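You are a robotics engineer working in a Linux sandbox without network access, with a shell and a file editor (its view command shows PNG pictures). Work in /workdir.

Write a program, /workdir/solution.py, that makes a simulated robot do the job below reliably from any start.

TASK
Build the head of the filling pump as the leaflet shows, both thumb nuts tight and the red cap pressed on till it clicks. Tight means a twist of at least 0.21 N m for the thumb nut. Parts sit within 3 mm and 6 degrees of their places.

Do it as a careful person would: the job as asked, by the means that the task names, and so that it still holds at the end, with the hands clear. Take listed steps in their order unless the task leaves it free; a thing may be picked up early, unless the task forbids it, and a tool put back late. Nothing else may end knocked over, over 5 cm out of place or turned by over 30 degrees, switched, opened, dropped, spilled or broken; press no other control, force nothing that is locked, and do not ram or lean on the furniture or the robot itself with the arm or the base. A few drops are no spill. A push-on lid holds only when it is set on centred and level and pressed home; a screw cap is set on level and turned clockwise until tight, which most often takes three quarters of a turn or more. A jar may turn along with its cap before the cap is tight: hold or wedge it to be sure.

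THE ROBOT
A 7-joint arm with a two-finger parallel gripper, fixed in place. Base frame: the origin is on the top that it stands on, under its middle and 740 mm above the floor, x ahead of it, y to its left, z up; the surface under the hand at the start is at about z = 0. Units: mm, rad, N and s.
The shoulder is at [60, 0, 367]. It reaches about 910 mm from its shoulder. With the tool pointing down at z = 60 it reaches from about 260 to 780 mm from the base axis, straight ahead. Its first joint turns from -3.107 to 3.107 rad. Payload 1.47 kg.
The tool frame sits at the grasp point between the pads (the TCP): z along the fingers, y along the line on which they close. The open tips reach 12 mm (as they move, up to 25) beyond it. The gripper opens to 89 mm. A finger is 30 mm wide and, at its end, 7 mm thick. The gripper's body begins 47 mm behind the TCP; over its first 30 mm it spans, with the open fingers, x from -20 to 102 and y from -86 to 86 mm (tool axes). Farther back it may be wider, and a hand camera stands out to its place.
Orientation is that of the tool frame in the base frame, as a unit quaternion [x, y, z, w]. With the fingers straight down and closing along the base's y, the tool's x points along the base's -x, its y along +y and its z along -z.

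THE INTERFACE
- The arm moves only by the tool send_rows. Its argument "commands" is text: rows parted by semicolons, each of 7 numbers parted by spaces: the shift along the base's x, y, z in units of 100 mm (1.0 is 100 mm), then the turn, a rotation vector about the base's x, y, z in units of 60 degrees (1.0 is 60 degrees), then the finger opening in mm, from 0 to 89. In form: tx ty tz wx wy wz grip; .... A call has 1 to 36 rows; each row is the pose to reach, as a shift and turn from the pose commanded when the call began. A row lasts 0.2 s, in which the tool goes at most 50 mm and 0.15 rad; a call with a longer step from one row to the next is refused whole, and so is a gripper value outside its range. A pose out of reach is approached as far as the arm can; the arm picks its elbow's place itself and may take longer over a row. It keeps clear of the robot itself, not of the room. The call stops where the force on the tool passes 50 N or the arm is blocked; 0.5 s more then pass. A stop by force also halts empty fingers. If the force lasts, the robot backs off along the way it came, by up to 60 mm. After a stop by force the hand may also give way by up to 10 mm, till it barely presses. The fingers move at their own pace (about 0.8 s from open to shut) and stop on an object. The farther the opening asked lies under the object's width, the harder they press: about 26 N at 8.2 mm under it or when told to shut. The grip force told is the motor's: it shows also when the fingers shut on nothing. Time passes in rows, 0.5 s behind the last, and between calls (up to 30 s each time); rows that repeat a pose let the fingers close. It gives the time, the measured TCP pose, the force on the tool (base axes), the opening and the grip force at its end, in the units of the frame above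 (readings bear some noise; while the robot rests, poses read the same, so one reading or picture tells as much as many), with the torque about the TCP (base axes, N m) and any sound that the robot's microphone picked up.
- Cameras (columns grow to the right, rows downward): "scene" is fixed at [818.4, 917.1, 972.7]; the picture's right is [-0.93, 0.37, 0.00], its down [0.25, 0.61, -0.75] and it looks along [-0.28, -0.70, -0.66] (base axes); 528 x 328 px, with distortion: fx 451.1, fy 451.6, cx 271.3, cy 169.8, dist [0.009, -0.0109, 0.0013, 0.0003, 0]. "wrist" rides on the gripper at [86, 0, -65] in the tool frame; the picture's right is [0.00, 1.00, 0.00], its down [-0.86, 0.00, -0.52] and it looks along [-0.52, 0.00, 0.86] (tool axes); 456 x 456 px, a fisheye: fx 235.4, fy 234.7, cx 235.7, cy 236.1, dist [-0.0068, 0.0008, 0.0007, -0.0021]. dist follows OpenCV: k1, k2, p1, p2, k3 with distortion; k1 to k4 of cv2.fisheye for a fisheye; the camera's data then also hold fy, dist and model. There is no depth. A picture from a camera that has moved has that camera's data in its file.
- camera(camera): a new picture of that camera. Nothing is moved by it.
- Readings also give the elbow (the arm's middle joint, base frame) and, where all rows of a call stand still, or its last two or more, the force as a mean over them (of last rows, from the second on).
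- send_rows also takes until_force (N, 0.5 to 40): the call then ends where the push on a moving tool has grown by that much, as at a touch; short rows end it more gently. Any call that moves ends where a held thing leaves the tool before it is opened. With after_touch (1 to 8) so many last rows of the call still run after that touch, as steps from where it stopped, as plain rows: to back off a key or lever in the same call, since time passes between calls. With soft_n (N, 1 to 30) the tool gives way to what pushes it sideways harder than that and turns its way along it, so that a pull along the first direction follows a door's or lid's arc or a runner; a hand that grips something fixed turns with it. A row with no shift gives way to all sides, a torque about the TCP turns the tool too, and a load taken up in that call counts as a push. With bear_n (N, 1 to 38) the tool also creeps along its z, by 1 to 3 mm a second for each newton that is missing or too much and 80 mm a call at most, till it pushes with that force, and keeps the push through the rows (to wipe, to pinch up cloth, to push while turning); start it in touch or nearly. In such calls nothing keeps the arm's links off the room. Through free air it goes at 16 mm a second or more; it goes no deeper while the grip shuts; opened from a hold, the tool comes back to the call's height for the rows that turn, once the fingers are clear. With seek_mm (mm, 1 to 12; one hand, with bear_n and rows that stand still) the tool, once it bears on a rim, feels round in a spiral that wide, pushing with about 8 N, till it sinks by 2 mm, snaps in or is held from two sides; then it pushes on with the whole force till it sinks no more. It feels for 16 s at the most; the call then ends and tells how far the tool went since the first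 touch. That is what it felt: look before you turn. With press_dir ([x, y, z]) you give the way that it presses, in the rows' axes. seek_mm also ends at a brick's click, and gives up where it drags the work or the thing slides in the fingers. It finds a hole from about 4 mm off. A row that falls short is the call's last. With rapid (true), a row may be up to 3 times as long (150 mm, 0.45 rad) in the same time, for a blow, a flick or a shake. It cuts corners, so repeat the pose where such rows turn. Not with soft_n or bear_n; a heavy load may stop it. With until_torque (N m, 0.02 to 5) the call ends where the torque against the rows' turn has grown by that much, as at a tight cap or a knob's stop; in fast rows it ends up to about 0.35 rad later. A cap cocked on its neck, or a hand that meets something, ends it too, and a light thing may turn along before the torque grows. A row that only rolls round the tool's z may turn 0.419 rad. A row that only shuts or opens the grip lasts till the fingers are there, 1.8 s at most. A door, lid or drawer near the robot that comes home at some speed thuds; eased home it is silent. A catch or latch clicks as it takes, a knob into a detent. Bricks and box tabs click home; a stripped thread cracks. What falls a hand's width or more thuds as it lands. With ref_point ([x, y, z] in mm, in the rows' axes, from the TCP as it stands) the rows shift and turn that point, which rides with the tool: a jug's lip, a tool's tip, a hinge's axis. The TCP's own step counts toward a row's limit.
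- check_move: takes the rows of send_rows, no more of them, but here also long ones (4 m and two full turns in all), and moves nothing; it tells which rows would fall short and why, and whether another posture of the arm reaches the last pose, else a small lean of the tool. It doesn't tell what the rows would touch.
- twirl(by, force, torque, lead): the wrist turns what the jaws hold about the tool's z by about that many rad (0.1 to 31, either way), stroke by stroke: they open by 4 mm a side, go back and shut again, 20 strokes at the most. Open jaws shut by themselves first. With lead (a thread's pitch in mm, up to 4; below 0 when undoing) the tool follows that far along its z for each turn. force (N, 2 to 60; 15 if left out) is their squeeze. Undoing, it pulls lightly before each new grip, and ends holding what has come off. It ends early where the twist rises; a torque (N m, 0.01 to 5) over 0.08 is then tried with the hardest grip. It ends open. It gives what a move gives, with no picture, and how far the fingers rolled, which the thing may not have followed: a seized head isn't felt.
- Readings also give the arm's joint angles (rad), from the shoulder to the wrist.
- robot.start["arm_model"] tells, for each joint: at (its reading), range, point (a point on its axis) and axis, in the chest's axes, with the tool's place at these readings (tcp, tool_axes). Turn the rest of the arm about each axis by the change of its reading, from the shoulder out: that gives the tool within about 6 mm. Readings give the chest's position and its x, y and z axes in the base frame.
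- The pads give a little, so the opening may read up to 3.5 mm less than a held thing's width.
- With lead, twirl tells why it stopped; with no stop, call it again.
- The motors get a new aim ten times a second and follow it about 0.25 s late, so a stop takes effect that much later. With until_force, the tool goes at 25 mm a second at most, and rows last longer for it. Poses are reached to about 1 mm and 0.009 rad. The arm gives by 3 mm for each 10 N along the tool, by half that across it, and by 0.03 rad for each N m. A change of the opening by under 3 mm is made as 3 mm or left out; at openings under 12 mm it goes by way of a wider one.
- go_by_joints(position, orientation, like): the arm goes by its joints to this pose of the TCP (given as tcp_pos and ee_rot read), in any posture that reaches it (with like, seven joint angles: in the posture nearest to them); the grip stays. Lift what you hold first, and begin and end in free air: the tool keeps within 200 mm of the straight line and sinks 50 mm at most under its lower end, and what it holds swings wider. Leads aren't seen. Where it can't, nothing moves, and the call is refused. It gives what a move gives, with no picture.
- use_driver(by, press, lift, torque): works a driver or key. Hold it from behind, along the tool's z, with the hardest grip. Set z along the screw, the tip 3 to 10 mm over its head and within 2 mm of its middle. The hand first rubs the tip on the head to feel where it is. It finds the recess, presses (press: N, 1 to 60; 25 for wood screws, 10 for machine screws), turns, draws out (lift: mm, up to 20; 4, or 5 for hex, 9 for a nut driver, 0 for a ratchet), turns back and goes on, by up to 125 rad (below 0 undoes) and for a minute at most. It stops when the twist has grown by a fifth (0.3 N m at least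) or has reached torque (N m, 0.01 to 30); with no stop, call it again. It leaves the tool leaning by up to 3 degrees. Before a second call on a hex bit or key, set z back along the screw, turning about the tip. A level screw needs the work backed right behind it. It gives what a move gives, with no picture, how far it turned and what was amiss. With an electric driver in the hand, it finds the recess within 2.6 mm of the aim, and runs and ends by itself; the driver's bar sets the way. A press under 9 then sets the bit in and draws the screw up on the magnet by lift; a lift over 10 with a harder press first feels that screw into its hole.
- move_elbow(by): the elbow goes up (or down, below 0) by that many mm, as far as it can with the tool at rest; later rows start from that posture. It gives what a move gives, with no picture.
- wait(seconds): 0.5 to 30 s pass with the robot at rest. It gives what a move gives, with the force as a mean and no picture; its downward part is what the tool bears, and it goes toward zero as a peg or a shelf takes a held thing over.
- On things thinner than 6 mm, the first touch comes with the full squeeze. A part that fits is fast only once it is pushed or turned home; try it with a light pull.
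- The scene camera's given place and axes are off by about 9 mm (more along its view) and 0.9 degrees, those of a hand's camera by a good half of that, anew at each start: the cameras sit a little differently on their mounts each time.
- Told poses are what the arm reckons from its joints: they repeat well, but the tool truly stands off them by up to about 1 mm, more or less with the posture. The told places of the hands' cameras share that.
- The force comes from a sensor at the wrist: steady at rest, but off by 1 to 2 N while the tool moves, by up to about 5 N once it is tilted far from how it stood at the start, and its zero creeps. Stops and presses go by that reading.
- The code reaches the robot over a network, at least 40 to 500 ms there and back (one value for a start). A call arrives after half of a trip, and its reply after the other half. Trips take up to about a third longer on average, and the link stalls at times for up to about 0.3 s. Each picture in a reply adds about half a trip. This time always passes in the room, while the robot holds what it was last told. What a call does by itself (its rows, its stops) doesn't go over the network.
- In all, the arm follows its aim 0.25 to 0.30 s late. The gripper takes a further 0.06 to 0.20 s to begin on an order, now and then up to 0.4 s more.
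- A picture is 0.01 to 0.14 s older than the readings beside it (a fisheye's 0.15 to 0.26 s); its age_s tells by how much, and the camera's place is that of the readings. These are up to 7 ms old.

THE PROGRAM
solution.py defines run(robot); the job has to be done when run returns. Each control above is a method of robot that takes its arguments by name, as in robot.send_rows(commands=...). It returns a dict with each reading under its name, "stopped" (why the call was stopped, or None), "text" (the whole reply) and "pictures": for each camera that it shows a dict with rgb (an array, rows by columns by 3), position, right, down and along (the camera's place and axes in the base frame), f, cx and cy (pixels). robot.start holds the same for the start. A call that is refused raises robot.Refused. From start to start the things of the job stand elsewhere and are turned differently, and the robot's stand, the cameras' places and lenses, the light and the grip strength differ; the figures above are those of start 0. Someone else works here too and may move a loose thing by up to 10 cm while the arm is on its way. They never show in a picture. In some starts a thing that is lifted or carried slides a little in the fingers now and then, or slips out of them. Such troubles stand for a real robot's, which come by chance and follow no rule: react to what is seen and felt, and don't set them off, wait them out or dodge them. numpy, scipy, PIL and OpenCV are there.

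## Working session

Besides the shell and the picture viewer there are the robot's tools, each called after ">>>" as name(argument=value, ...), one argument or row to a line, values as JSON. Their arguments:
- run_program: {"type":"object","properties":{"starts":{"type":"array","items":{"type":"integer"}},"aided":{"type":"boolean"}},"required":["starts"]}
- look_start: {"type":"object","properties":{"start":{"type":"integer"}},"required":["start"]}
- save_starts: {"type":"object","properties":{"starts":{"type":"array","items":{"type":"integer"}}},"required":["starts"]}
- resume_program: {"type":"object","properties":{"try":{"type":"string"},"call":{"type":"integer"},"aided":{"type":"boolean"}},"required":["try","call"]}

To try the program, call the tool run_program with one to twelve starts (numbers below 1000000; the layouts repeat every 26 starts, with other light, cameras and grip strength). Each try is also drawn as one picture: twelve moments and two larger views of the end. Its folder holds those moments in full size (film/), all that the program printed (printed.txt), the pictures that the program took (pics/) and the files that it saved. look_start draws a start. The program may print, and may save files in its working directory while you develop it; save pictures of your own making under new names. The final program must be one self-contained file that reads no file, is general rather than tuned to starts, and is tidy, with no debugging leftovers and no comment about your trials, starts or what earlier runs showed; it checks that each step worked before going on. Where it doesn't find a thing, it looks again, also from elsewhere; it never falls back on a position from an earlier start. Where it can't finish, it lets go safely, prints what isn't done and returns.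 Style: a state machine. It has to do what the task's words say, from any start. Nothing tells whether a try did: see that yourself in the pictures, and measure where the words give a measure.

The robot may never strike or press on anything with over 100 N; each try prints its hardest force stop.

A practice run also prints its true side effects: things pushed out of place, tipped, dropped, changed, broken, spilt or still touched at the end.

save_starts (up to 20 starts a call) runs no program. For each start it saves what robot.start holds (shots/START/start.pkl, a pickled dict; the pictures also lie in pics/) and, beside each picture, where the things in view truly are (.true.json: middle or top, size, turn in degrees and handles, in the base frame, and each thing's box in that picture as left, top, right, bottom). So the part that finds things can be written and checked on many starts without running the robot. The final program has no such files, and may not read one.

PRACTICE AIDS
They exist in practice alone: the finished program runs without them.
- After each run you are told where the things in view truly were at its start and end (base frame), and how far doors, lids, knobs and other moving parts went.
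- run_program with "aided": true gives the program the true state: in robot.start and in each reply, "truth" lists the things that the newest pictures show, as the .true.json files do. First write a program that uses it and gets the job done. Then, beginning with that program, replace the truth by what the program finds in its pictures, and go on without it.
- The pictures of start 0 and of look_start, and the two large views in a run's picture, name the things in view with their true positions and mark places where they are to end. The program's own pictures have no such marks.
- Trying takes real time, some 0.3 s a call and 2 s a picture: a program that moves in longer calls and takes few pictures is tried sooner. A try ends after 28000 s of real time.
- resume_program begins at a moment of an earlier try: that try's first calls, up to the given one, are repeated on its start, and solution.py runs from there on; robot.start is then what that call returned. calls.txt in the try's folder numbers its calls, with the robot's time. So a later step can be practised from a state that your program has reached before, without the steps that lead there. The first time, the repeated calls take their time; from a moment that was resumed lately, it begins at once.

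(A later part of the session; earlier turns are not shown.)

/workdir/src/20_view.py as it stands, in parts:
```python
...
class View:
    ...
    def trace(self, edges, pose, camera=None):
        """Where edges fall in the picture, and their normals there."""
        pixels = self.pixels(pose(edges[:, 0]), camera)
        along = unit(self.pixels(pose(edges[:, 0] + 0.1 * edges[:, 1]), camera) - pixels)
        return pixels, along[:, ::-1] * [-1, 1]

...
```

>>> run_program(
  starts=[104,105,106,107,108,109,110,111,112,113,114,115],
  aided=true,
)

```text
start 104: the program ran to its end; ended at 1290 s after 517 calls; force stops 0; side effects: none; picture: runs/017_start104/film.png
truly, at the start (base frame, mm): roller pin middle [639.0, 125.0, 26.0], turned -137.0 degrees; pump roller middle [570.0, -76.0, 11.0], turned 112.0 degrees; roller pin middle [610.0, 98.0, 26.0], turned -137.0 degrees; pump roller middle [539.0, 162.0, 11.0], turned 110.0 degrees; roller pin middle [581.0, 71.0, 26.0], turned -137.0 degrees; pump roller middle [556.0, -15.0, 11.0], turned 116.0 degrees; rotor star middle [750.0, 127.0, 9.0], turned -67.0 degrees; curved track middle [104.0, -412.0, 29.0], turned 148.0 degrees; tube guide middle [546.0, 346.0, 21.0], turned -102.0 degrees; pump cover middle [216.0, -177.0, 10.0], turned -123.0 degrees; thumb nut middle [364.0, -270.0, 8.0], turned -100.0 degrees; thumb nut middle [461.0, -116.0, 8.0], turned 168.0 degrees; shaft cap middle [375.0, -431.0, 10.0], turned -14.0 degrees
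truly, at the end (base frame, mm): roller pin middle [414.0, 0.0, 86.0], turned -44.0 degrees; pump roller middle [424.0, -31.0, 97.0], turned -107.0 degrees; roller pin middle [301.0, 179.0, 22.0], turned -105.0 degrees; pump roller middle [406.0, 17.0, 97.0], turned -130.0 degrees; roller pin middle [580.0, 70.0, 26.0], turned -138.0 degrees; rotor star middle [423.0, 1.0, 117.0], turned -135.0 degrees; curved track middle [444.0, -20.0, 99.0], turned -136.0 degrees; tube guide middle [382.0, 42.0, 91.0], turned 45.0 degrees; pump cover middle [428.0, -5.0, 138.0], turned 45.0 degrees; thumb nut middle [474.0, 43.0, 142.0], turned -82.0 degrees; thumb nut middle [381.0, -50.0, 142.0], turned 52.0 degrees; shaft cap middle [428.0, -3.0, 146.0], turned 31.0 degrees; pin block middle [610.0, 97.0, 8.0], turned -138.0 degrees; leaflet middle [709.0, -136.0, 133.0], turned -135.0 degrees
517 1290 The pump head is built. | real 2790 cpu 259 | setbacks 24

start 105: the program ran to its end; ended at 1648 s after 604 calls; force stops 0; side effects: none; picture: runs/017_start105/film.png
truly, at the start (base frame, mm): roller pin middle [525.0, 98.0, 26.0], turned -165.0 degrees; pump roller middle [691.0, 171.0, 11.0], turned 49.0 degrees; roller pin middle [486.0, 87.0, 26.0], turned -165.0 degrees; pump roller middle [674.0, 19.0, 11.0], turned -67.0 degrees; roller pin middle [448.0, 77.0, 26.0], turned -165.0 degrees; pump roller middle [762.0, 38.0, 11.0], turned -67.0 degrees; rotor star middle [827.0, 84.0, 9.0], turned -151.0 degrees; curved track middle [164.0, -284.0, 29.0], turned -131.0 degrees; tube guide middle [552.0, -89.0, 21.0], turned 62.0 degrees; pump cover middle [266.0, -349.0, 10.0], turned -134.0 degrees; thumb nut middle [168.0, -98.0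, 8.0], turned 136.0 degrees; thumb nut middle [16.0, -230.0, 8.0], turned 39.0 degrees; shaft cap middle [74.0, -420.0, 10.0], turned -114.0 degrees; leaflet middle [600.0, -308.0, 133.0], turned -137.0 degrees
truly, at the end (base frame, mm): pump roller middle [375.0, -91.0, 97.0], turned 169.0 degrees; roller pin middle [418.0, -103.0, 97.0], turned -165.0 degrees; pump roller middle [385.0, -135.0, 97.0], turned 39.0 degrees; pump roller middle [767.0, 45.0, 13.0], turned -21.0 degrees; rotor star middle [391.0, -116.0, 117.0], turned -15.0 degrees; curved track middle [408.0, -126.0, 99.0], turned -135.0 degrees; tube guide middle [348.0, -64.0, 91.0], turned 45.0 degrees; pump cover middle [393.0, -110.0, 138.0], turned -135.0 degrees; thumb nut middle [245.0, -223.0, 8.0], turned -95.0 degrees; thumb nut middle [439.0, -63.0, 142.0], turned 157.0 degrees; shaft cap middle [392.0, -110.0, 146.0], turned -53.0 degrees; leaflet middle [600.0, -308.0, 133.0], turned -137.0 degrees; pin block middle [486.0, 88.0, 8.0], turned -165.0 degrees
604 1648 The pump head is built. | real 3432 cpu 391 | setbacks 23

start 106: the program ran to its end; ended at 1519 s after 500 calls; force stops 0; side effects: none; picture: runs/017_start106/film.png
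truly, at the start (base frame, mm): roller pin middle [541.0, 80.0, 26.0], turned -131.0 degrees; pump roller middle [436.0, -154.0, 11.0], turned 51.0 degrees; roller pin middle [515.0, 50.0, 26.0], turned -131.0 degrees; pump roller middle [467.0, 85.0, 11.0], turned -129.0 degrees; roller pin middle [489.0, 20.0, 26.0], turned -131.0 degrees; pump roller middle [631.0, 110.0, 11.0], turned 101.0 degrees; rotor star middle [706.0, 68.0, 9.0], turned 81.0 degrees; curved track middle [178.0, -210.0, 29.0], turned -132.0 degrees; tube guide middle [683.0, 227.0, 21.0], turned 130.0 degrees; pump cover middle [244.0, -308.0, 10.0], turned -133.0 degrees; thumb nut middle [362.0, -213.0, 8.0], turned -25.0 degrees; shaft cap middle [186.0, -437.0, 10.0], turned 4.0 degrees; leaflet middle [507.0, -305.0, 133.0], turned -136.0 degrees
truly, at the end (base frame, mm): pump roller middle [383.0, -68.0, 97.0], turned 127.0 degrees; pump roller middle [338.0, -56.0, 97.0], turned -148.0 degrees; rotor star middle [363.0, -72.0, 117.0], turned 105.0 degrees; curved track middle [373.0, -90.0, 99.0], turned -135.0 degrees; tube guide middle [311.0, -29.0, 91.0], turned -135.0 degrees; pump cover middle [358.0, -74.0, 138.0], turned -135.0 degrees; thumb nut middle [404.0, -28.0, 142.0], turned -92.0 degrees; shaft cap middle [371.0, -81.0, 150.0], turned -37.0 degrees; pin block middle [516.0, 51.0, 8.0], turned -131.0 degrees
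500 1519 The pump head is built. | real 3073 cpu 295 | setbacks 11

start 107: the program ran to its end; ended at 1555 s after 795 calls; force stops 0; side effects: none; picture: runs/017_start107/film.png
truly, at the start (base frame, mm): roller pin middle [431.0, 608.0, 26.0], turned -105.0 degrees; pump roller middle [535.0, 682.0, 11.0], turned 102.0 degrees; roller pin middle [421.0, 570.0, 26.0], turned -105.0 degrees; pump roller middle [472.0, 299.0, 11.0], turned -155.0 degrees; roller pin middle [411.0, 531.0, 26.0], turned -105.0 degrees; pump roller middle [246.0, 347.0, 11.0], turned 114.0 degrees; rotor star middle [243.0, 686.0, 9.0], turned -87.0 degrees; curved track middle [168.0, 307.0, 29.0], turned -81.0 degrees; tube guide middle [460.0, 728.0, 21.0], turned -40.0 degrees; pump cover middle [550.0, 53.0, 10.0], turned -14.0 degrees; thumb nut middle [205.0, -138.0, 8.0], turned -2.0 degrees; thumb nut middle [373.0, -131.0, 8.0], turned 0.0 degrees; shaft cap middle [298.0, 53.0, 10.0], turned -160.0 degrees
truly, at the end (base frame, mm): pump roller middle [329.0, 350.0, 97.0], turned 37.0 degrees; pump roller middle [367.0, 327.0, 97.0], turned -37.0 degrees; roller pin middle [370.0, 403.0, 75.0], turned -103.0 degrees; pump roller middle [367.0, 373.0, 97.0], turned 11.0 degrees; rotor star middle [358.0, 356.0, 117.0], turned 151.0 degrees; curved track middle [423.0, 344.0, 106.0], turned -96.0 degrees; tube guide middle [292.0, 351.0, 91.0], turned 90.0 degrees; pump cover middle [432.0, 38.0, 10.0], turned 105.0 degrees; thumb nut middle [205.0, -138.0, 8.0], turned -2.0 degrees; thumb nut middle [373.0, -131.0, 8.0], turned 0.0 degrees; shaft cap middle [298.0, 53.0, 10.0], turned -160.0 degrees; leaflet middle [633.0, 390.0,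 133.0], turned -97.0 degrees
795 1555 Not done, still to be fitted: cover, thumb nut, thumb nut, red cap | real 3751 cpu 491 | setbacks 21

start 108: the program ran to its end; ended at 1870 s after 700 calls; force stops 0; side effects: none; picture: runs/017_start108/film.png
truly, at the start (base frame, mm): roller pin middle [612.0, 278.0, 26.0], turned -124.0 degrees; pump roller middle [534.0, 382.0, 11.0], turned 103.0 degrees; roller pin middle [590.0, 244.0, 26.0], turned -124.0 degrees; pump roller middle [523.0, -89.0, 11.0], turned -48.0 degrees; roller pin middle [568.0, 211.0, 26.0], turned -124.0 degrees; pump roller middle [518.0, 161.0, 11.0], turned -37.0 degrees; rotor star middle [722.0, 150.0, 9.0], turned -76.0 degrees; curved track middle [188.0, -398.0, 29.0], turned -37.0 degrees; tube guide middle [387.0, 161.0, 21.0], turned 162.0 degrees; pump cover middle [341.0, -107.0, 10.0], turned -42.0 degrees; thumb nut middle [253.0, -328.0, 8.0], turned -151.0 degrees; thumb nut middle [458.0, -172.0, 8.0], turned 124.0 degrees; shaft cap middle [269.0, -204.0, 10.0], turned 91.0 degrees; leaflet middle [718.0, -106.0, 133.0], turned -136.0 degrees
truly, at the end (base frame, mm): pump roller middle [475.0, 88.0, 83.0], turned -17.0 degrees; roller pin middle [488.0, 39.0, 97.0], turned -42.0 degrees; pump roller middle [445.0, 51.0, 97.0], turned -33.0 degrees; pump roller middle [457.0, 6.0, 97.0], turned 155.0 degrees; rotor star middle [462.0, 25.0, 117.0], turned -16.0 degrees; curved track middle [480.0, 16.0, 99.0], turned -135.0 degrees; tube guide middle [418.0, 77.0, 91.0], turned 46.0 degrees; pump cover middle [463.0, 32.0, 138.0], turned -135.0 degrees; thumb nut middle [510.0, 79.0, 142.0], turned -105.0 degrees; thumb nut middle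 [416.0, -15.0, 142.0], turned 159.0 degrees; shaft cap middle [463.0, 32.0, 146.0], turned 108.0 degrees; leaflet middle [718.0, -106.0, 133.0], turned -136.0 degrees; pin block middle [590.0, 245.0, 8.0], turned -124.0 degrees
700 1870 The pump head is built. | real 4091 cpu 586 | setbacks 24

start 109: the program ran to its end; ended at 1558 s after 735 calls; force stops 0; side effects: none; picture: runs/017_start109/film.png
truly, at the start (base frame, mm): roller pin middle [611.0, 46.0, 26.0], turned -118.0 degrees; pump roller middle [316.0, -5.0, 11.0], turned 150.0 degrees; roller pin middle [592.0, 11.0, 26.0], turned -118.0 degrees; pump roller middle [424.0, 107.0, 11.0], turned -42.0 degrees; roller pin middle [573.0, -24.0, 26.0], turned -118.0 degrees; pump roller middle [526.0, 53.0, 11.0], turned 33.0 degrees; rotor star middle [759.0, 329.0, 9.0], turned 92.0 degrees; curved track middle [206.0, -141.0, 29.0], turned -171.0 degrees; tube guide middle [709.0, 187.0, 21.0], turned -26.0 degrees; pump cover middle [328.0, -290.0, 10.0], turned -152.0 degrees; thumb nut middle [23.0, -241.0, 8.0], turned -176.0 degrees; thumb nut middle [424.0, -461.0, 8.0], turned -150.0 degrees; shaft cap middle [137.0, -311.0, 10.0], turned 158.0 degrees
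truly, at the end (base frame, mm): pump roller middle [422.0, -100.0, 97.0], turned -105.0 degrees; pump roller middle [409.0, -56.0, 97.0], turned 80.0 degrees; roller pin middle [453.0, -67.0, 97.0], turned -124.0 degrees; pump roller middle [453.0, -67.0, 97.0], turned 38.0 degrees; rotor star middle [341.0, -80.0, 79.0], turned 24.0 degrees; curved track middle [444.0, -90.0, 99.0], turned -135.0 degrees; tube guide middle [383.0, -29.0, 91.0], turned -135.0 degrees; pump cover middle [429.0, -73.0, 138.0], turned -135.0 degrees; thumb nut middle [474.0, -27.0, 150.0], turned -32.0 degrees; thumb nut middle [381.0, -121.0, 142.0], turned -89.0 degrees; shaft cap middle [428.0, -74.0, 146.0], turned 172.0 degrees; pin block middle [592.0, 10.0, 8.0], turned -118.0 degrees; leaflet middle [700.0, -174.0, 133.0], turned -125.0 degrees
735 1558 The pump head is built. | real 3303 cpu 340 | setbacks 22

start 110: the program ran to its end; ended at 1339 s after 533 calls; force stops 0; side effects: none; picture: runs/017_start110/film.png
truly, at the start (base frame, mm): roller pin middle [325.0, 307.0, 26.0], turned -74.0 degrees; pump roller middle [426.0, 1.0, 11.0], turned -24.0 degrees; roller pin middle [336.0, 269.0, 26.0], turned -74.0 degrees; pump roller middle [133.0, 576.0, 11.0], turned -52.0 degrees; roller pin middle [347.0, 231.0, 26.0], turned -74.0 degrees; pump roller middle [253.0, 218.0, 11.0], turned -12.0 degrees; rotor star middle [429.0, 367.0, 9.0], turned 129.0 degrees; curved track middle [186.0, -169.0, 29.0], turned -122.0 degrees; tube guide middle [117.0, 290.0, 21.0], turned -44.0 degrees; pump cover middle [376.0, -142.0, 10.0], turned 93.0 degrees; thumb nut middle [521.0, -261.0, 8.0], turned -104.0 degrees; thumb nut middle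 [345.0, -289.0, 8.0], turned -37.0 degrees; shaft cap middle [469.0, -342.0, 10.0], turned -87.0 degrees; pin block middle [336.0, 269.0, 8.0], turned -74.0 degrees
truly, at the end (base frame, mm): roller pin middle [279.0, 100.0, 97.0], turned 34.0 degrees; pump roller middle [317.0, 77.0, 97.0], turned -55.0 degrees; roller pin middle [318.0, 77.0, 97.0], turned -169.0 degrees; pump roller middle [279.0, 100.0, 97.0], turned -127.0 degrees; roller pin middle [318.0, 123.0, 97.0], turned -105.0 degrees; pump roller middle [318.0, 122.0, 97.0], turned -149.0 degrees; rotor star middle [308.0, 105.0, 117.0], turned 149.0 degrees; curved track middle [328.0, 100.0, 99.0], turned -90.0 degrees; tube guide middle [157.0, 149.0, 21.0], turned -52.0 degrees; pump cover middle [305.0, 100.0, 138.0], turned -90.0 degrees; thumb nut middle [305.0, 34.0, 142.0], turned -86.0 degrees; thumb nut middle [305.0, 166.0, 142.0], turned 9.0 degrees; shaft cap middle [305.0, 127.0, 144.0], turned -33.0 degrees; leaflet middle [571.0, 62.0, 133.0], turned -92.0 degrees; pin block middle [336.0, 269.0, 8.0], turned -74.0 degrees
533 1339 Not done, still to be fitted: red cap | real 3097 cpu 264 | setbacks 15

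start 111: the program ran to its end; ended at 2105 s after 762 calls; force stops 0; side effects: none; picture: runs/017_start111/film.png
truly, at the start (base frame, mm): roller pin middle [380.0, 398.0, 26.0], turned -83.0 degrees; pump roller middle [478.0, 278.0, 11.0], turned 84.0 degrees; roller pin middle [385.0, 358.0, 26.0], turned -83.0 degrees; pump roller middle [522.0, 467.0, 11.0], turned -67.0 degrees; roller pin middle [390.0, 318.0, 26.0], turned -83.0 degrees; pump roller middle [484.0, 172.0, 11.0], turned -37.0 degrees; rotor star middle [483.0, 362.0, 9.0], turned -34.0 degrees; curved track middle [327.0, -77.0, 29.0], turned -99.0 degrees; tube guide middle [308.0, 653.0, 21.0], turned -50.0 degrees; pump cover middle [550.0, -189.0, 10.0], turned -76.0 degrees; thumb nut middle [221.0, 183.0, 8.0], turned -165.0 degrees; thumb nut middle [464.0, 65.0, 8.0], turned -85.0 degrees; shaft cap middle [428.0, -261.0, 10.0], turned 98.0 degrees; leaflet middle [654.0, 156.0, 133.0], turned -88.0 degrees
truly, at the end (base frame, mm): roller pin middle [368.0, 173.0, 97.0], turned -41.0 degrees; pump roller middle [368.0, 128.0, 97.0], turned -94.0 degrees; roller pin middle [368.0, 127.0, 97.0], turned 43.0 degrees; pump roller middle [329.0, 150.0, 97.0], turned 74.0 degrees; pump roller middle [368.0, 173.0, 97.0], turned 38.0 degrees; rotor star middle [349.0, 150.0, 117.0], turned -90.0 degrees; curved track middle [378.0, 150.0, 99.0], turned -90.0 degrees; tube guide middle [291.0, 150.0, 91.0], turned -90.0 degrees; pump cover middle [354.0, 151.0, 138.0], turned 90.0 degrees; thumb nut middle [355.0, 216.0, 142.0], turned 59.0 degrees; thumb nut middle [355.0, 84.0, 142.0], turned -84.0 degrees; shaft cap middle [355.0, 150.0, 146.0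], turned 147.0 degrees; pin block middle [385.0, 358.0, 8.0], turned -83.0 degrees; leaflet middle [659.0, 156.0, 133.0], turned -86.0 degrees
762 2105 The pump head is built. | real 4241 cpu 415 | setbacks 15

start 112: the program ran to its end; ended at 1263 s after 535 calls; force stops 0; side effects: none; picture: runs/017_start112/film.png
truly, at the start (base frame, mm): roller pin middle [632.0, 157.0, 26.0], turned -131.0 degrees; pump roller middle [555.0, -34.0, 11.0], turned -140.0 degrees; roller pin middle [605.0, 127.0, 26.0], turned -131.0 degrees; pump roller middle [596.0, 321.0, 11.0], turned -37.0 degrees; roller pin middle [579.0, 97.0, 26.0], turned -131.0 degrees; pump roller middle [786.0, 94.0, 11.0], turned 83.0 degrees; rotor star middle [492.0, 307.0, 9.0], turned -71.0 degrees; curved track middle [155.0, -180.0, 29.0], turned -158.0 degrees; tube guide middle [690.0, 55.0, 21.0], turned 24.0 degrees; pump cover middle [349.0, -287.0, 10.0], turned -140.0 degrees; thumb nut middle [201.0, -416.0, 8.0], turned 7.0 degrees; thumb nut middle [298.0, -420.0, 8.0], turned -1.0 degrees; shaft cap middle [175.0, -334.0, 10.0], turned 104.0 degrees
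truly, at the end (base frame, mm): pump roller middle [421.0, -99.0, 97.0], turned 43.0 degrees; roller pin middle [410.0, -56.0, 97.0], turned -11.0 degrees; pump roller middle [453.0, -67.0, 99.0], turned 164.0 degrees; pump roller middle [410.0, -56.0, 97.0], turned 45.0 degrees; rotor star middle [409.0, 259.0, 9.0], turned -69.0 degrees; curved track middle [155.0, -180.0, 29.0], turned -158.0 degrees; tube guide middle [690.0, 55.0, 21.0], turned 24.0 degrees; pump cover middle [349.0, -287.0, 10.0], turned -140.0 degrees; shaft cap middle [175.0, -334.0, 10.0], turned 104.0 degrees; pin block middle [605.0, 128.0, 8.0], turned -132.0 degrees
535 1263 The pump head is built. | real 4910 cpu 1948 | setbacks 25

start 113: the program ran to its end; ended at 1653 s after 594 calls; force stops 0; side effects: none; picture: runs/017_start113/film.png
truly, at the start (base frame, mm): roller pin middle [422.0, 223.0, 26.0], turned -73.0 degrees; pump roller middle [214.0, 149.0, 11.0], turned 95.0 degrees; roller pin middle [434.0, 184.0, 26.0], turned -73.0 degrees; pump roller middle [520.0, -121.0, 11.0], turned -90.0 degrees; roller pin middle [445.0, 146.0, 26.0], turned -73.0 degrees; pump roller middle [344.0, 131.0, 11.0], turned -63.0 degrees; rotor star middle [512.0, 364.0, 9.0], turned -27.0 degrees; curved track middle [187.0, -265.0, 29.0], turned -78.0 degrees; tube guide middle [186.0, 426.0, 21.0], turned 170.0 degrees; pump cover middle [416.0, -349.0, 10.0], turned -68.0 degrees; thumb nut middle [244.0, -44.0, 8.0], turned -106.0 degrees; thumb nut middle [270.0, -357.0, 8.0], turned -97.0 degrees; shaft cap middle [552.0, -377.0, 10.0], turned 152.0 degrees; leaflet middle [647.0, -66.0, 133.0], turned -90.0 degrees; pin block middle [434.0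, 184.0, 8.0], turned -73.0 degrees
truly, at the end (base frame, mm): roller pin middle [368.0, -73.0, 97.0], turned -163.0 degrees; pump roller middle [329.0, -50.0, 97.0], turned 64.0 degrees; pump roller middle [369.0, -27.0, 99.0], turned 34.0 degrees; roller pin middle [448.0, 142.0, 31.0], turned -85.0 degrees; pump roller middle [368.0, -73.0, 97.0], turned -168.0 degrees; rotor star middle [348.0, -50.0, 118.0], turned -91.0 degrees; curved track middle [378.0, -49.0, 99.0], turned -90.0 degrees; tube guide middle [291.0, -51.0, 91.0], turned -90.0 degrees; pump cover middle [355.0, -50.0, 138.0], turned -90.0 degrees; thumb nut middle [355.0, -116.0, 142.0], turned -159.0 degrees; thumb nut middle [355.0, 16.0, 142.0], turned -61.0 degrees; shaft cap middle [355.0, -50.0, 146.0], turned -180.0 degrees; leaflet middle [647.0, -66.0, 133.0], turned -90.0 degrees; pin block middle [434.0, 185.0, 8.0], turned -73.0 degrees
594 1652 The pump head is built. | real 3398 cpu 327 | setbacks 11

start 114: the program ran to its end; ended at 1326 s after 488 calls; force stops 0; side effects: none; picture: runs/017_start114/film.png
truly, at the start (base frame, mm): roller pin middle [651.0, 132.0, 26.0], turned -135.0 degrees; pump roller middle [527.0, 183.0, 11.0], turned 139.0 degrees; roller pin middle [623.0, 103.0, 26.0], turned -135.0 degrees; pump roller middle [767.0, 78.0, 11.0], turned 139.0 degrees; roller pin middle [594.0, 75.0, 26.0], turned -135.0 degrees; pump roller middle [688.0, 290.0, 11.0], turned -179.0 degrees; rotor star middle [602.0, -18.0, 9.0], turned 144.0 degrees; curved track middle [209.0, -167.0, 29.0], turned -141.0 degrees; tube guide middle [459.0, 111.0, 21.0], turned -35.0 degrees; pump cover middle [286.0, -287.0, 10.0], turned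 -129.0 degrees; thumb nut middle [165.0, -411.0, 8.0], turned -39.0 degrees; thumb nut middle [38.0, -258.0, 8.0], turned -120.0 degrees; shaft cap middle [329.0, -455.0, 10.0], turned 145.0 degrees; leaflet middle [598.0, -312.0, 133.0], turned -134.0 degrees
truly, at the end (base frame, mm): roller pin middle [384.0, -65.0, 75.0], turned -19.0 degrees; pump roller middle [421.0, -99.0, 97.0], turned -6.0 degrees; roller pin middle [421.0, -99.0, 97.0], turned 109.0 degrees; pump roller middle [453.0, -67.0, 97.0], turned -136.0 degrees; pump roller middle [410.0, -55.0, 97.0], turned -74.0 degrees; rotor star middle [434.0, -73.0, 117.0], turned 105.0 degrees; curved track middle [444.0, -90.0, 99.0], turned -135.0 degrees; tube guide middle [382.0, -28.0, 91.0], turned 45.0 degrees; pump cover middle [428.0, -74.0, 138.0], turned -135.0 degrees; thumb nut middle [474.0, -28.0, 142.0], turned 6.0 degrees; thumb nut middle [384.0, -101.0, 149.0], turned 21.0 degrees; shaft cap middle [428.0, -74.0, 146.0], turned 174.0 degrees; leaflet middle [598.0, -312.0, 133.0], turned -134.0 degrees; pin block middle [622.0, 105.0, 8.0], turned -135.0 degrees
488 1326 The pump head is built. | real 3564 cpu 559 | setbacks 17

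start 115: the program ran to its end; ended at 1484 s after 534 calls; force stops 0; side effects: none; picture: runs/017_start115/film.png
truly, at the start (base frame, mm): roller pin middle [694.0, 12.0, 26.0], turned -146.0 degrees; pump roller middle [727.0, 95.0, 11.0], turned -67.0 degrees; roller pin middle [661.0, -11.0, 26.0], turned -146.0 degrees; pump roller middle [692.0, 409.0, 11.0], turned 143.0 degrees; pump roller middle [435.0, 165.0, 11.0], turned 48.0 degrees; rotor star middle [635.0, 287.0, 9.0], turned 96.0 degrees; curved track middle [265.0, 25.0, 29.0], turned -111.0 degrees; tube guide middle [642.0, 147.0, 21.0], turned 83.0 degrees; pump cover middle [316.0, -443.0, 10.0], turned -128.0 degrees; thumb nut middle [410.0, -109.0, 8.0], turned -37.0 degrees; thumb nut middle [258.0, -191.0, 8.0], turned -139.0 degrees; shaft cap middle [137.0, -252.0, 10.0], turned 102.0 degrees
truly, at the end (base frame, mm): roller pin middle [482.0, -11.0, 82.0], turned -112.0 degrees; pump roller middle [524.0, 5.0, 97.0], turned -33.0 degrees; pump roller middle [492.0, -29.0, 97.0], turned 3.0 degrees; roller pin middle [492.0, -28.0, 97.0], turned 136.0 degrees; pump roller middle [480.0, 15.0, 97.0], turned 176.0 degrees; rotor star middle [506.0, -1.0, 117.0], turned 105.0 degrees; curved track middle [515.0, -19.0, 99.0], turned -135.0 degrees; tube guide middle [453.0, 43.0, 91.0], turned -135.0 degrees; pump cover middle [499.0, -2.0, 138.0], turned 45.0 degrees; thumb nut middle [298.0, 63.0, 8.0], turned 2.0 degrees; thumb nut middle [545.0, 43.0, 142.0], turned -129.0 degrees; shaft cap middle [499.0, -3.0, 146.0], turned 143.0 degrees; pin block middle [660.0, -11.0, 8.0], turned -146.0 degrees; leaflet middle [675.0, -222.0, 133.0],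 turned -137.0 degrees
534 1484 The pump head is built. | real 3630 cpu 550 | setbacks 18
```

```bash
cd /workdir; for s in 104 105 106 107; do echo "#### $s"; grep -E "DROP|SKIP|Setback|sight|truth|CRASH|cpu|add " runs/017_start$s/trace.txt | awk '$1>20' | cut -c1-190; done
```

```text
#### 104
 26   71    sight  star 0.67 [749 127 9] l0 off 1 | guide 0.46 [543 345 21] l0 off 3 |  star 0.37 [760 126 9] l180 off 33
 26   71    truth ('b nut', (364.0, -270.0, 8.0), 0) ('guide', (546.0, 346.0, 21.0), 0) (' star', (750.0, 127.0, 9.0), 0) ('b nut', (461.0, -116.0, 8.0), 0) ('oller', (556.0, -15.0, 11.0), 0
 26   71    add rotor star [749 127 9] zaxis [0.0 0.0 1.0] b 0.67
 26   71    add tube guide [543 345 21] zaxis [0.0 0.0 1.0] b 0.46
 26   71    add roller [554 -17 11] zaxis [0.0 0.0 1.0] b 0.20
 26   71    cpu 18
 34  101    sight b nut 0.52 [362 -271 8] l0 off 2 | b nut 0.47 [458 -117 8] l0 off 3 | b nut 0.32 [363 -270 8] l180 off 24
 34  101    truth ('b nut', (364.0, -270.0, 8.0), 0) ('b nut', (461.0, -116.0, 8.0), 0)
 34  101    add thumb nut [362 -271 8] zaxis [0.0 0.0 1.0] b 0.52
 34  101    add thumb nut [458 -117 8] zaxis [0.0 0.0 1.0] b 0.47
 34  101    cpu 13
 47  141 Setback: the roller pin slipped out over its seat
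 52  149 Setback: the roller pin is not in its seat
 59  162    sight r pin 0.33 [487 -93 12] l69 off 162 | r pin 0.33 [560 -160 12] l69 off 248 | r pin 0.31 [541 -45 5] l90 off 180
 59  162    truth ('r pin', (411.0, 9.0, 102.0), 18) ('b nut', (461.0, -116.0, 8.0), 0)
 59  162    add thumb nut [460 -114 8] zaxis [0.0 0.0 1.0] b 0.21
 59  162    cpu 28
 66  201    sight r pin 0.37 [559 -159 12] l69 off 248 | r pin 0.33 [541 -45 5] l90 off 180 | r pin 0.32 [492 -90 5] l90 off 170
 66  201    truth ('r pin', (411.0, 9.0, 102.0), 18) ('b nut', (461.0, -116.0, 8.0), 0)
 66  201    add thumb nut [461 -115 8] zaxis [0.0 0.0 1.0] b 0.23
 66  201    cpu 26
152  346 Setback: the roller pin does not go in
157  362 Setback: the roller pin had to be set aside
160  368 Setback: things are not where they were
163  374 Setback: things are not where they were
163  374    SKIP step 0
166  378 Setback: things are not where they were
169  381 Setback: things are not where they were
172  384 Setback: things are not where they were
175  387 Setback: things are not where they were
178  391 Setback: things are not where they were
181  394 Setback: things are not where they were
181  394    SKIP step 1
184  397 Setback: things are not where they were
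187  400 Setback: things are not where they were
190  403 Setback: things are not where they were
193  406 Setback: things are not where they were
196  409 Setback: things are not where they were
199  412 Setback: things are not where they were
199  412    SKIP step 2
242  490    DROP roller insert [420 -29 149]
248  499 Setback: the roller slipped out over its seat
277  550 Setback: things are not where they were
310  608    DROP curved track grasp [115 -395 62]
317  617 Setback: the curved track slipped out
325  628    sight track 0.64 [61 -443 29] l0 off 1 | track 0.20 [71 -454 29] l0 off 17 | track 0.19 [60 -458 29] l0 off 16
325  628    truth ('track', (60.0, -442.0, 29.0), 0)
325  628    add curved track [61 -443 29] zaxis [0.0 0.0 1.0] b 0.64
325  628    cpu 14
359  708 Setback: the tube guide slipped out
367  719    sight guide 0.59 [545 347 21] l0 off 1 | guide 0.46 [545 347 21] l180 off 23 | guide 0.26 [541 331 21] l180 off 40
367  719    truth ('guide', (546.0, 347.0, 21.0), 0)
367  719    add tube guide [545 347 21] zaxis [0.0 0.0 1.0] b 0.59
367  719    cpu 8
495 1244    DROP red cap insert [427 -3 174]
501 1253 Setback: the red cap slipped out over its seat
513 1282 Setback: the cap took a second push
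#### 105
 29   88    DROP roller pin carry [522 97 116]
 35   98 Setback: the roller pin slipped out
 44  113    sight r pin 0.39 [477 55 5] l90 off 80 | r pin 0.38 [529 69 5] l90 off 46 | r pin 0.38 [516 65 5] l90 off 51
 44  113    truth ('r pin', (526.0, 98.0, 26.0), 4)
 44  113    add roller pin [525 98 26] zaxis [0.0 0.0 1.0] b 0.17
 44  113    cpu 12
 78  203    DROP roller pin insert [385 -134 124]
 84  213 Setback: the roller pin slipped out over its seat
121  299    DROP roller insert [374 -90 155]
127  310 Setback: the roller slipped out over its seat
132  319 Setback: the roller is not in its seat
139  337    sight oller 0.65 [581 31 11] l0 off 1 | oller 0.07 [471 -311 11] l0 off 360 | oller 0.06 [565 19 13] l90 off 31
139  337    truth ('oller', (580.0, 32.0, 11.0), 180)
139  337    add roller [581 31 11] zaxis [0.0 0.0 1.0] b 0.65
139  337    cpu 11
175  423    DROP roller carry [494 -70 156]
181  434 Setback: the roller slipped out
188  448    sight oller 0.68 [584 12 11] l0 off 0 | oller 0.18 [582 6 13] l90 off 18 | oller 0.08 [604 17 13] l90 off 32
188  448    truth ('oller', (584.0, 12.0, 11.0), 0)
188  448    add roller [584 12 11] zaxis [0.0 0.0 1.0] b 0.68
188  448    cpu 10
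218  519    DROP roller grasp [761 38 27]
225  532 Setback: the roller slipped out
232  546    sight oller 0.23 [763 47 11] l0 off 15 | oller 0.16 [764 44 13] l90 off 3 | oller 0.06 [675 -123 11] l0 off 204
232  546    truth ('oller', (766.0, 47.0, 13.0), 90)
232  546    add roller [764 44 13] zaxis [-0.9 0.4 0.0] b 0.16
235  558 Setback: things are not where they were
245  578 Setback: the fingers missed the roller
252  593    sight oller 0.12 [763 46 11] l0 off 14 | oller 0.11 [763 46 13] l90 off 2 | oller 0.10 [570 -135 13] l90 off 266
252  593    truth ('oller', (765.0, 46.0, 13.0), 90)
252  593    add roller [763 46 13] zaxis [0.9 -0.5 0.0] b 0.21
255  604 Setback: things are not where they were
265  624 Setback: the fingers missed the roller
272  639    sight oller 0.07 [759 24 13] l90 off 23 | oller 0.03 [677 -114 11] l0 off 194 | oller 0.02 [764 46 11] l0 off 15
272  639    truth ('oller', (767.0, 45.0, 13.0), 90)
272  639    add roller [765 47 13] zaxis [0.9 -0.4 0.0] b 0.15
275  650 Setback: things are not where they were
275  650    SKIP step 5
278  655 Setback: things are not where they were
309  720    DROP curved track grasp [146 -269 65]
316  732 Setback: the curved track slipped out
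323  746    sight track 0.67 [177 -269 29] l0 off 1 | track 0.26 [175 -284 29] l0 off 15 | track 0.23 [177 -255 29] l0 off 14
323  746    truth ('track', (178.0, -269.0, 29.0), 0)
323  746    add curved track [177 -269 29] zaxis [0.0 0.0 1.0] b 0.67
323  746    cpu 25
359  849    DROP tube guide insert [348 -64 147]
365  859 Setback: the tube guide slipped out over its seat
371  870 Setback: the tube guide is not in its seat
379  884    sight guide 0.39 [349 68 9] l90 off 1 | guide 0.20 [359 48 9] l90 off 21 | guide 0.13 [354 58 21] l0 off 27
379  884    truth ('guide', (349.0, 67.0, 9.0), 90)
379  884    add tube guide [349 68 9] zaxis [0.5 -0.9 0.0] b 0.39
379  884    cpu 11
395  942 Setback: the tube guide slipped out
403  954    sight guide 0.49 [655 93 9] l90 off 1 | guide 0.22 [635 87 9] l90 off 22 | guide 0.12 [637 78 9] l90 off 24
403  954    truth ('guide', (656.0, 92.0, 9.0), 90)
403  954    add tube guide [655 93 9] zaxis [-1.0 -0.3 0.0] b 0.49
422 1028 Setback: the tube guide had to be set aside
499 1170    DROP thumb nut carry [208 -76 122]
505 1180 Setback: the thumb nut slipped out
515 1200    sight b nut 0.48 [243 -222 8] l0 off 25 | b nut 0.47 [244 -223 8] l180 off 1 | b nut 0.31 [244 -225 14] l90 off 18
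515 1200    truth ('b nut', (245.0, -223.0, 8.0), 180)
515 1200    add thumb nut [244 -223 8] zaxis [-0.0 0.0 -1.0] b 0.47
515 1200    cpu 17
515 1200    cpu 21
548 1441 Setback: no way to take the thumb nut
556 1464    sight b nut 0.40 [245 -222 8] l0 off 23 | b nut 0.39 [244 -222 8] l180 off 1 | b nut 0.12 [452 -196 14] l90 off 220
556 1464    truth ('b nut', (245.0, -223.0, 8.0), 180)
556 1464    add thumb nut [244 -222 8] zaxis [-0.0 0.0 -1.0] b 0.49
556 1464    cpu 15
556 1464 Setback: no way to take the thumb nut
564 1498    sight b nut 0.29 [244 -223 8] l180 off 1 | b nut 0.16 [246 -222 8] l0 off 24 | b nut 0.03 [356 -178 84] l90 off 154
564 1498    truth ('b nut', (245.0, -223.0, 8.0), 180)
564 1498    add thumb nut [244 -223 8] zaxis [-0.0 0.0 -1.0] b 0.49
564 1498    cpu 17
564 1498 Setback: no way to take the thumb nut
572 1536    sight b nut 0.22 [244 -222 8] l180 off 1 | b nut 0.18 [245 -222 8] l0 off 23 | b nut 0.10 [452 -198 14] l90 off 220
572 1536    truth ('b nut', (245.0, -223.0, 8.0), 180)
572 1536    add thumb nut [244 -222 8] zaxis [-0.0 0.0 -1.0] b 0.52
572 1536    cpu 19
572 1536 Setback: no way to take the thumb nut
580 1576    sight b nut 0.13 [439 -220 14] l90 off 206 | b nut 0.10 [244 -222 8] l180 off 1 | b nut 0.10 [452 -197 14] l90 off 220
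580 1576    truth ('b nut', (245.0, -223.0, 8.0), 180)
580 1576    add thumb nut [244 -222 8] zaxis [-0.0 0.0 -1.0] b 0.50
580 1576    cpu 17
580 1576 Setback: no way to take the thumb nut
580 1576    SKIP step 11
#### 106
 26   80    sight b nut 0.44 [362 -212 8] l0 off 1 | b nut 0.17 [360 -210 8] l180 off 26 | b nut 0.11 [538 -153 14] l90 off 197
 26   80    truth ('b nut', (362.0, -213.0, 8.0), 0)
 26   80    add thumb nut [362 -212 8] zaxis [0.0 0.0 1.0] b 0.44
 26   80    cpu 18
 58  168    DROP roller pin carry [393 -78 173]
 64  178 Setback: the roller pin slipped out
 71  194    sight r pin 0.41 [415 -85 75] l90 off 1 | r pin 0.39 [460 -125 12] l69 off 90 | r pin 0.37 [402 -184 12] l69 off 122
 71  194    truth ('r pin', (415.0, -84.0, 75.0), 90)
 71  194    add roller pin [415 -85 75] zaxis [1.0 -0.2 0.0] b 0.41
 71  194    cpu 18
 71  194    cpu 13
109  300    DROP roller pin grasp [489 20 55]
116  313 Setback: the roller pin slipped out
123  329    sight r pin 0.47 [409 -180 5] l90 off 229 | r pin 0.43 [408 -175 12] l69 off 222 | r pin 0.39 [478 -108 12] l69 off 139
123  329    truth ('r pin', (490.0, 21.0, 26.0), 0)
123  329    add roller pin [490 21 26] zaxis [0.0 0.0 1.0] b 0.23
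123  329    cpu 14
227  553    DROP rotor star insert [357 -74 173]
233  564 Setback: the rotor star slipped out over its seat
238  575 Setback: the rotor star sits too high
244  594 Setback: the rotor star has gone
251  606    sight b nut 0.40 [361 -212 8] l0 off 1 | b nut 0.31 [361 -212 8] l180 off 24 | b nut 0.17 [481 15 24] l0 off 258
251  606    truth ('b nut', (362.0, -213.0, 8.0), 0) (' star', (363.0, -72.0, 117.0), 0)
251  606    add thumb nut [361 -212 8] zaxis [0.0 0.0 1.0] b 0.40
251  606    cpu 17
258  637    sight 
258  637    truth (' star', (363.0, -72.0, 117.0), 0)
265  652    sight 
265  652    truth (' star', (363.0, -72.0, 117.0), 0)
273  670    sight 
273  670    truth (' star', (363.0, -72.0, 117.0), 0)
273  670    SKIP step 6
359  861    DROP thumb nut insert [404 -27 170]
365  872 Setback: the thumb nut slipped out over its seat
394 1087    DROP thumb nut insert [309 -120 165]
400 1097 Setback: the thumb nut slipped out over its seat
426 1317    DROP red cap insert [357 -75 165]
432 1327 Setback: the red cap slipped out over its seat
437 1339 Setback: the red cap is not in its seat
444 1357    sight d cap 0.32 [387 -49 144] l0 off 13 | d cap 0.32 [387 -49 145] l90 off 2 | d cap 0.32 [388 -49 144] l180 off 13
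444 1357    truth ('t cap', (389.0, -49.0, 145.0), 90)
444 1357    add red cap [387 -49 145] zaxis [-0.6 -0.8 0.0] b 0.32
444 1357    cpu 9
444 1357    cpu 9
448 1381 Setback: things are not where they were
448 1381    cpu 9
476 1444 Setback: the red cap is not in its seat
483 1462    sight d cap 0.24 [369 -81 144] l180 off 18 | d cap 0.18 [369 -81 144] l0 off 17 | d cap 0.08 [370 -82 145] l90 off 6
483 1462    truth ('t cap', (371.0, -81.0, 150.0), 84)
483 1462    cpu 10
490 1482    sight d cap 0.22 [371 -81 144] l180 off 18 | d cap 0.19 [374 -83 144] l0 off 18 | d cap 0.04 [364 -102 144] l0 off 33
490 1482    truth ('t cap', (371.0, -81.0, 150.0), 84)
490 1482    cpu 9
499 1508    sight d cap 0.02 [489 -64 81] l90 off 139 | d cap 0.01 [488 -61 80] l180 off 149 | d cap 0.00 [393 -66 144] l180 off 39
499 1508    truth ('t cap', (371.0, -81.0, 150.0), 84)
499 1508    cpu 10
499 1508    SKIP step 12
#### 107
 28   79    sight oller 0.70 [535 682 11] l0 off 0 | oller 0.22 [537 680 13] l90 off 15 | oller 0.13 [557 517 11] l0 off 166
 28   79    truth ('oller', (535.0, 682.0, 11.0), 0)
 28   79    add roller [535 682 11] zaxis [0.0 0.0 1.0] b 0.70
 38  104    DROP roller pin carry [428 576 132]
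 44  112 Setback: the roller pin slipped out
 52  127    sight r pin 0.44 [340 618 5] l90 off 3 | r pin 0.43 [436 524 12] l69 off 140 | r pin 0.40 [438 529 5] l90 off 136
 52  127    truth ('r pin', (337.0, 620.0, 5.0), 90)
 52  127    add roller pin [340 618 5] zaxis [-0.3 -1.0 0.0] b 0.44
 52  127    cpu 14
 94  217    DROP roller pin carry [390 384 170]
100  226 Setback: the roller pin slipped out
109  239    sight r pin 0.42 [441 534 5] l90 off 165 | r pin 0.37 [463 378 5] l90 off 119 | r pin 0.36 [463 370 5] l90 off 121
109  239    truth ('r pin', (370.0, 403.0, 75.0), 90)
109  239    add roller pin [370 402 75] zaxis [1.0 -0.2 0.0] b 0.36
109  239    cpu 14
109  239    cpu 13
130  301 Setback: no way to take the roller pin
130  301    cpu 28
139  344    sight r pin 0.44 [440 529 12] l69 off 160 | r pin 0.42 [437 518 12] l69 off 150 | r pin 0.41 [449 568 12] l69 off 196
139  344    truth ('r pin', (370.0, 403.0, 75.0), 90)
139  344    add roller pin [369 405 75] zaxis [1.0 -0.2 0.0] b 0.29
139  344    cpu 13
139  344 Setback: no way to take the roller pin
139  344    cpu 26
148  388    sight r pin 0.47 [217 273 12] l69 off 213 | r pin 0.45 [439 525 5] l90 off 156 | r pin 0.45 [441 531 12] l69 off 162
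148  388    truth ('r pin', (370.0, 403.0, 75.0), 90)
148  388    add roller pin [370 402 75] zaxis [1.0 -0.2 0.0] b 0.41
148  388    cpu 11
148  388 Setback: no way to take the roller pin
148  388    cpu 22
156  431    sight r pin 0.45 [445 552 5] l90 off 181 | r pin 0.43 [451 574 5] l90 off 202 | r pin 0.38 [463 396 12] l69 off 115
156  431    truth ('r pin', (370.0, 403.0, 75.0), 90)
156  431    add roller pin [369 402 75] zaxis [1.0 -0.2 0.0] b 0.42
156  431    cpu 15
156  431 Setback: no way to take the roller pin
156  431    cpu 30
164  472    sight r pin 0.46 [445 552 5] l90 off 180 | r pin 0.45 [451 574 5] l90 off 201 | r pin 0.39 [465 383 12] l69 off 119
164  472    truth ('r pin', (370.0, 403.0, 75.0), 90)
164  472    add roller pin [370 401 75] zaxis [1.0 -0.2 0.0] b 0.40
164  472    cpu 15
164  472 Setback: no way to take the roller pin
164  472    cpu 31
164  472    SKIP step 2
179  531    DROP roller insert [329 350 136]
185  539 Setback: the roller slipped out over its seat
197  559    DROP roller grasp [473 297 34]
204  570 Setback: the roller slipped out
213  582    sight oller 0.71 [467 287 11] l0 off 1 | oller 0.11 [467 286 13] l90 off 14 | oller 0.08 [412 489 13] l90 off 220
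213  582    truth ('oller', (468.0, 288.0, 11.0), 0)
213  582    add roller [467 287 11] zaxis [0.0 0.0 1.0] b 0.71
213  582    cpu 10
296  736    DROP curved track insert [356 349 168]
302  745 Setback: the curved track slipped out over its seat
307  757 Setback: the curved track is not in its seat
315  772    sight track 0.04 [132 147 129] l0 off 362 | track 0.04 [141 205 129] l0 off 326 | track 0.03 [414 568 51] l90 off 232
315  772    truth ('track', (422.0, 343.0, 105.0), 90)
315  772    cpu 24
322  806    sight track 0.08 [418 254 104] l90 off 89 | track 0.07 [418 260 104] l90 off 83 | track 0.03 [439 396 99] l0 off 67
322  806    truth ('track', (422.0, 343.0, 105.0), 90)
322  806    cpu 17
334  840    sight track 0.03 [54 194 129] l0 off 409 | track 0.01 [358 275 99] l0 off 105 | track 0.01 [282 252 99] l0 off 178
334  840    truth ('track', (422.0, 343.0, 105.0), 90)
334  840    cpu 14
342  865    sight track 0.04 [436 253 99] l0 off 103 | track 0.04 [507 283 29] l0 off 140 | track 0.02 [435 231 29] l0 off 147
342  865    truth ('track', (422.0, 343.0, 105.0), 90)
342  865    cpu 28
342  865    SKIP step 7
346  902 Setback: things are not where they were
349  910 Setback: things are not where they were
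357  921    sight block 0.71 [420 569 8] l0 off 2 | block 0.35 [414 545 8] l0 off 26 | block 0.04 [459 394 8] l0 off 180
357  921    truth ('block', (421.0, 570.0, 8.0), 0)
357  921    add pin block [420 569 8] zaxis [0.0 0.0 1.0] b 0.71
368  944    DROP tube guide carry [415 673 121]
374  953 Setback: the tube guide slipped out
381  966    sight guide 0.50 [265 610 9] l90 off 1 | guide 0.24 [287 613 9] l90 off 21 | guide 0.15 [275 611 21] l0 off 27
381  966    truth ('guide', (266.0, 609.0, 9.0), 90)
381  966    add tube guide [265 610 9] zaxis [1.0 0.1 0.0] b 0.50
381  966    cpu 8
396 1008 Setback: the tube guide had to be set aside
425 1061 Setback: things are not where they were
554 1228 Setback: the cover does not go in
562 1248 Setback: the cover had to be set aside
665 1372 Setback: the cover does not go in
671 1389 Setback: the cover had to be set aside
786 1530 Setback: the cover does not go in
```

```bash
cd /workdir && cat > dev/ev.sh <<'E'
#!/bin/bash
# compact events
for d in "$@"; do echo "## $d"; grep -E "DROP|SKIP|Setback|truth|CRASH" $d/trace.txt | awk '$1>30' | sed -E 's/^ *([0-9]+) +[0-9]+ +/\1 /; s/Setback: (the )?//; s/\.0//g; s/truth //; s/[(),\x27]//g; s/ +/ /g; s/things are not where they were/NWTW/; s/slipped out over its seat/slipOS/; s/is not in its seat/notseat/; s/slipped out/slip/' | cut -c1-70 | awk '{k=$0; sub(/^[0-9]+ /,"",k); if(!(k in s) || k~/DROP|SKIP/) printf "%s; ", $0; s[k]=1; if(k~/DROP|SKIP/) delete s} END{print ""}' | sed 's/; \([0-9]* DROP\)/\n\1/g'; done
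E
chmod +x dev/ev.sh; dev/ev.sh runs/017_start1{08,09,10,11,12,13,14,15}
```

```text
## runs/017_start108
61 DROP roller pin grasp [590 243 30]; 68 roller pin slip; 77 r pin 590 245 26 0
109 DROP roller pin carry [564 130 151]; 115 roller pin slip; 123 r pin 635 38 5 90; 134 NWTW; 156 roller pin had to be set aside; 185 roller pin notseat; 194 r pin 488 39 97 0; 197 SKIP step 2
209 DROP roller insert [444 50 153]; 215 roller slipOS; 220 roller notseat; 227 oller 493 82 83 90; 231 NWTW
266 DROP roller carry [523 160 143]; 272 roller slip; 279 oller 399 307 11 0; 287 hand did not get to the roller; 296 oller 493 82 83 90; 301 NWTW; 310 block 590 245 8 0; 362 tube guide had to be set aside; 362 no way to take the roller; 386 guide 385 275 21 0 oller 493 82 83 90; 390 SKIP step 5; 417 NWTW; 424 cover 341 -107 10 0
460 DROP tube guide insert [417 77 114]; 466 tube guide slipOS; 471 tube guide notseat; 479 guide 332 149 9 90; 494 tube guide had to be set aside
604 DROP thumb nut grasp [458 -172 85]; 611 thumb nut slip; 619 b nut 458 -172 8 0
663 DROP red cap carry [269 -204 110]; 669 red cap slip; 676 t cap 283 -207 10 0; 
## runs/017_start109
34 b nut 23 -241 8 0 star 759 329 9 0 b nut 424 -461 8 0; 42 star 759 329 9 0 b nut 424 -461 8 0; 52 b nut 424 -461 8 0
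88 DROP roller pin insert [420 -99 100]; 94 roller pin slipOS; 99 roller pin notseat; 107 r pin 421 -99 97 0; 110 NWTW
141 DROP roller pin insert [452 -67 108]; 147 roller pin slipOS; 165 roller slip; 173 oller 442 140 11 0
228 DROP roller grasp [526 53 74]; 235 roller slip; 242 oller 526 53 11 0
279 DROP rotor star insert [427 -75 170]; 285 rotor star slipOS; 290 rotor star notseat; 297 star 341 -80 79 180; 315 curved track had to be set aside; 315 no way to take the rotor star; 329 SKIP step 6; 354 NWTW
430 DROP thumb nut insert [473 -27 169]; 436 thumb nut slipOS; 441 thumb nut notseat; 448 b nut 472 -26 153 29; 565 thumb nut does not go in; 571 thumb nut had to be set aside; 662 SKIP step 10; 699 NWTW
713 DROP red cap insert [427 -74 172]; 719 red cap slipOS; 731 cap took a second push; 
## runs/017_start110
42 roller pin slip; 49 r pin 336 270 26 0
84 DROP roller pin insert [318 78 105]; 90 roller pin slipOS; 166 roller has gone; 173 oller 280 283 11 0
184 DROP roller carry [293 301 133]; 190 roller slip; 197 oller 294 295 11 0
282 DROP tube guide carry [222 185 155]; 288 tube guide slip; 295 guide 157 149 21 180; 295 no way to take the tube guide; 317 SKIP step 8
416 DROP red cap grasp [469 -341 35]; 423 red cap slip; 432 t cap 488 -357 11 90; 526 red cap does not go in; 526 nowhere to put the red cap; 
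## runs/017_start111
35 guide 308 653 21 0; 43 b nut 464 65 8 0
55 DROP roller pin insert [329 150 138]; 61 roller pin slipOS
74 DROP roller pin carry [391 204 163]; 80 roller pin slip; 87 r pin 409 187 75 90 b nut 464 65 8 0
128 DROP roller pin carry [384 222 171]; 134 roller pin slip; 141 r pin 356 234 75 90; 141 no way to take the roller pin
196 DROP roller insert [328 149 160]; 202 roller slipOS; 207 roller notseat; 214 oller 326 149 124 22 b nut 464 65 8 0; 221 oller 326 149 124 22; 339 roller does not go in; 344 roller had to be set aside; 449 SKIP step 3
458 DROP roller grasp [241 438 52]; 465 roller slip; 473 oller 185 442 11 180; 476 NWTW; 483 block 385 358 8 0
584 DROP tube guide grasp [307 652 81]; 591 tube guide slip; 598 guide 308 653 21 0
634 DROP cover carry [460 58 184]; 640 cover slip; 647 cover 479 -16 10 0; 
## runs/017_start112
37 b nut 201 -416 8 0 b nut 298 -420 8 0 oller 596 321 11 0; 45 oller 596 321 11 0
100 DROP roller pin carry [462 -77 179]; 106 roller pin slip; 113 r pin 495 -97 75 90; 145 roller pin notseat; 153 r pin 421 -99 97 0; 156 NWTW; 245 roller pin does not go in; 250 roller pin had to be set aside; 253 SKIP step 1; 256 NWTW; 271 SKIP step 2
285 DROP roller insert [410 -54 153]; 291 roller slipOS; 296 roller notseat; 303 oller 672 311 13 90; 329 guide 690 55 21 0 oller 672 311 13 90; 332 NWTW
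397 DROP roller carry [606 36 100]; 403 roller slip; 413 oller 215 177 13 90; 482 roller notseat; 489 oller 453 -67 99 90; 496 SKIP step 5; 506 fingers missed the rotor star; 510 SKIP step 6; 510 no way to take the curved track; 514 SKIP step 7; 514 no way to take the tube guide; 518 SKIP step 8; 518 no way to take the cover; 522 SKIP step 9; 522 no way to take the thumb nut; 526 SKIP step 10; 530 SKIP step 11; 530 no way to take the red cap; 534 SKIP step 12; 
## runs/017_start113
31 star 512 364 9 0 cover 416 -349 10 0 b nut 270 -357 8 0 t cap 552 -; 40 star 512 364 9 0 guide 186 426 21 0 b nut 270 -357 8 0; 50 star 512 364 9 0 guide 186 426 21 0; 59 guide 186 426 21 0 oller 214 149 11 0; 80 thumb nut had to be set aside
89 DROP roller pin grasp [444 147 79]; 96 roller pin slip; 124 oller 214 149 11 0 r pin 448 141 31 18; 131 r pin 448 141 31 18; 150 NWTW; 180 r pin 448 142 31 18; 205 SKIP step 2; 256 NWTW
267 DROP roller carry [387 -36 176]; 273 roller slipOS; 278 roller notseat; 285 oller 455 -179 13 90; 303 roller slip; 311 oller 454 -195 13 90; 314 NWTW; 
## runs/017_start114
36 oller 688 290 11 0
47 DROP roller pin insert [409 -54 150]; 53 roller pin slipOS; 58 roller pin notseat; 65 r pin 384 -65 75 90
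99 DROP roller pin grasp [621 105 29]; 106 roller pin slip; 114 r pin 621 105 26 0; 139 no way to take the roller pin; 146 r pin 384 -65 75 90; 167 SKIP step 2; 173 roller has gone; 180 oller 609 231 11 0
191 DROP roller carry [677 -4 181]; 197 roller slip; 204 oller 679 -2 11 0
284 DROP rotor star insert [428 -73 167]; 290 rotor star slipOS
409 DROP thumb nut insert [381 -119 166]; 415 thumb nut slipOS; 420 thumb nut notseat; 427 b nut 384 -101 149 90; 430 NWTW; 443 thumb nut has gone; 465 SKIP step 11; 
## runs/017_start115
37 DROP roller pin grasp [693 11 69]; 44 roller pin slip; 51 r pin 693 12 26 0
82 DROP roller pin insert [492 -28 119]; 88 roller pin slipOS; 94 roller pin notseat; 102 r pin 484 -9 85 104; 127 no way to take the roller pin; 160 SKIP step 2
173 DROP roller insert [480 15 162]; 179 roller slipOS
192 DROP roller grasp [691 409 67]; 199 roller slip; 206 oller 691 409 11 0
242 DROP roller grasp [724 94 82]; 249 roller slip; 257 oller 727 79 11 0
337 DROP tube guide carry [593 107 137]; 343 tube guide slip; 352 guide 625 62 21 0
414 DROP thumb nut carry [258 -193 121]; 420 thumb nut slip; 428 b nut 259 -192 8 0
471 DROP thumb nut carry [412 -107 134]; 477 thumb nut slip; 485 b nut 298 63 8 180; 485 no way to take the thumb nut; 508 SKIP step 11; 
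```

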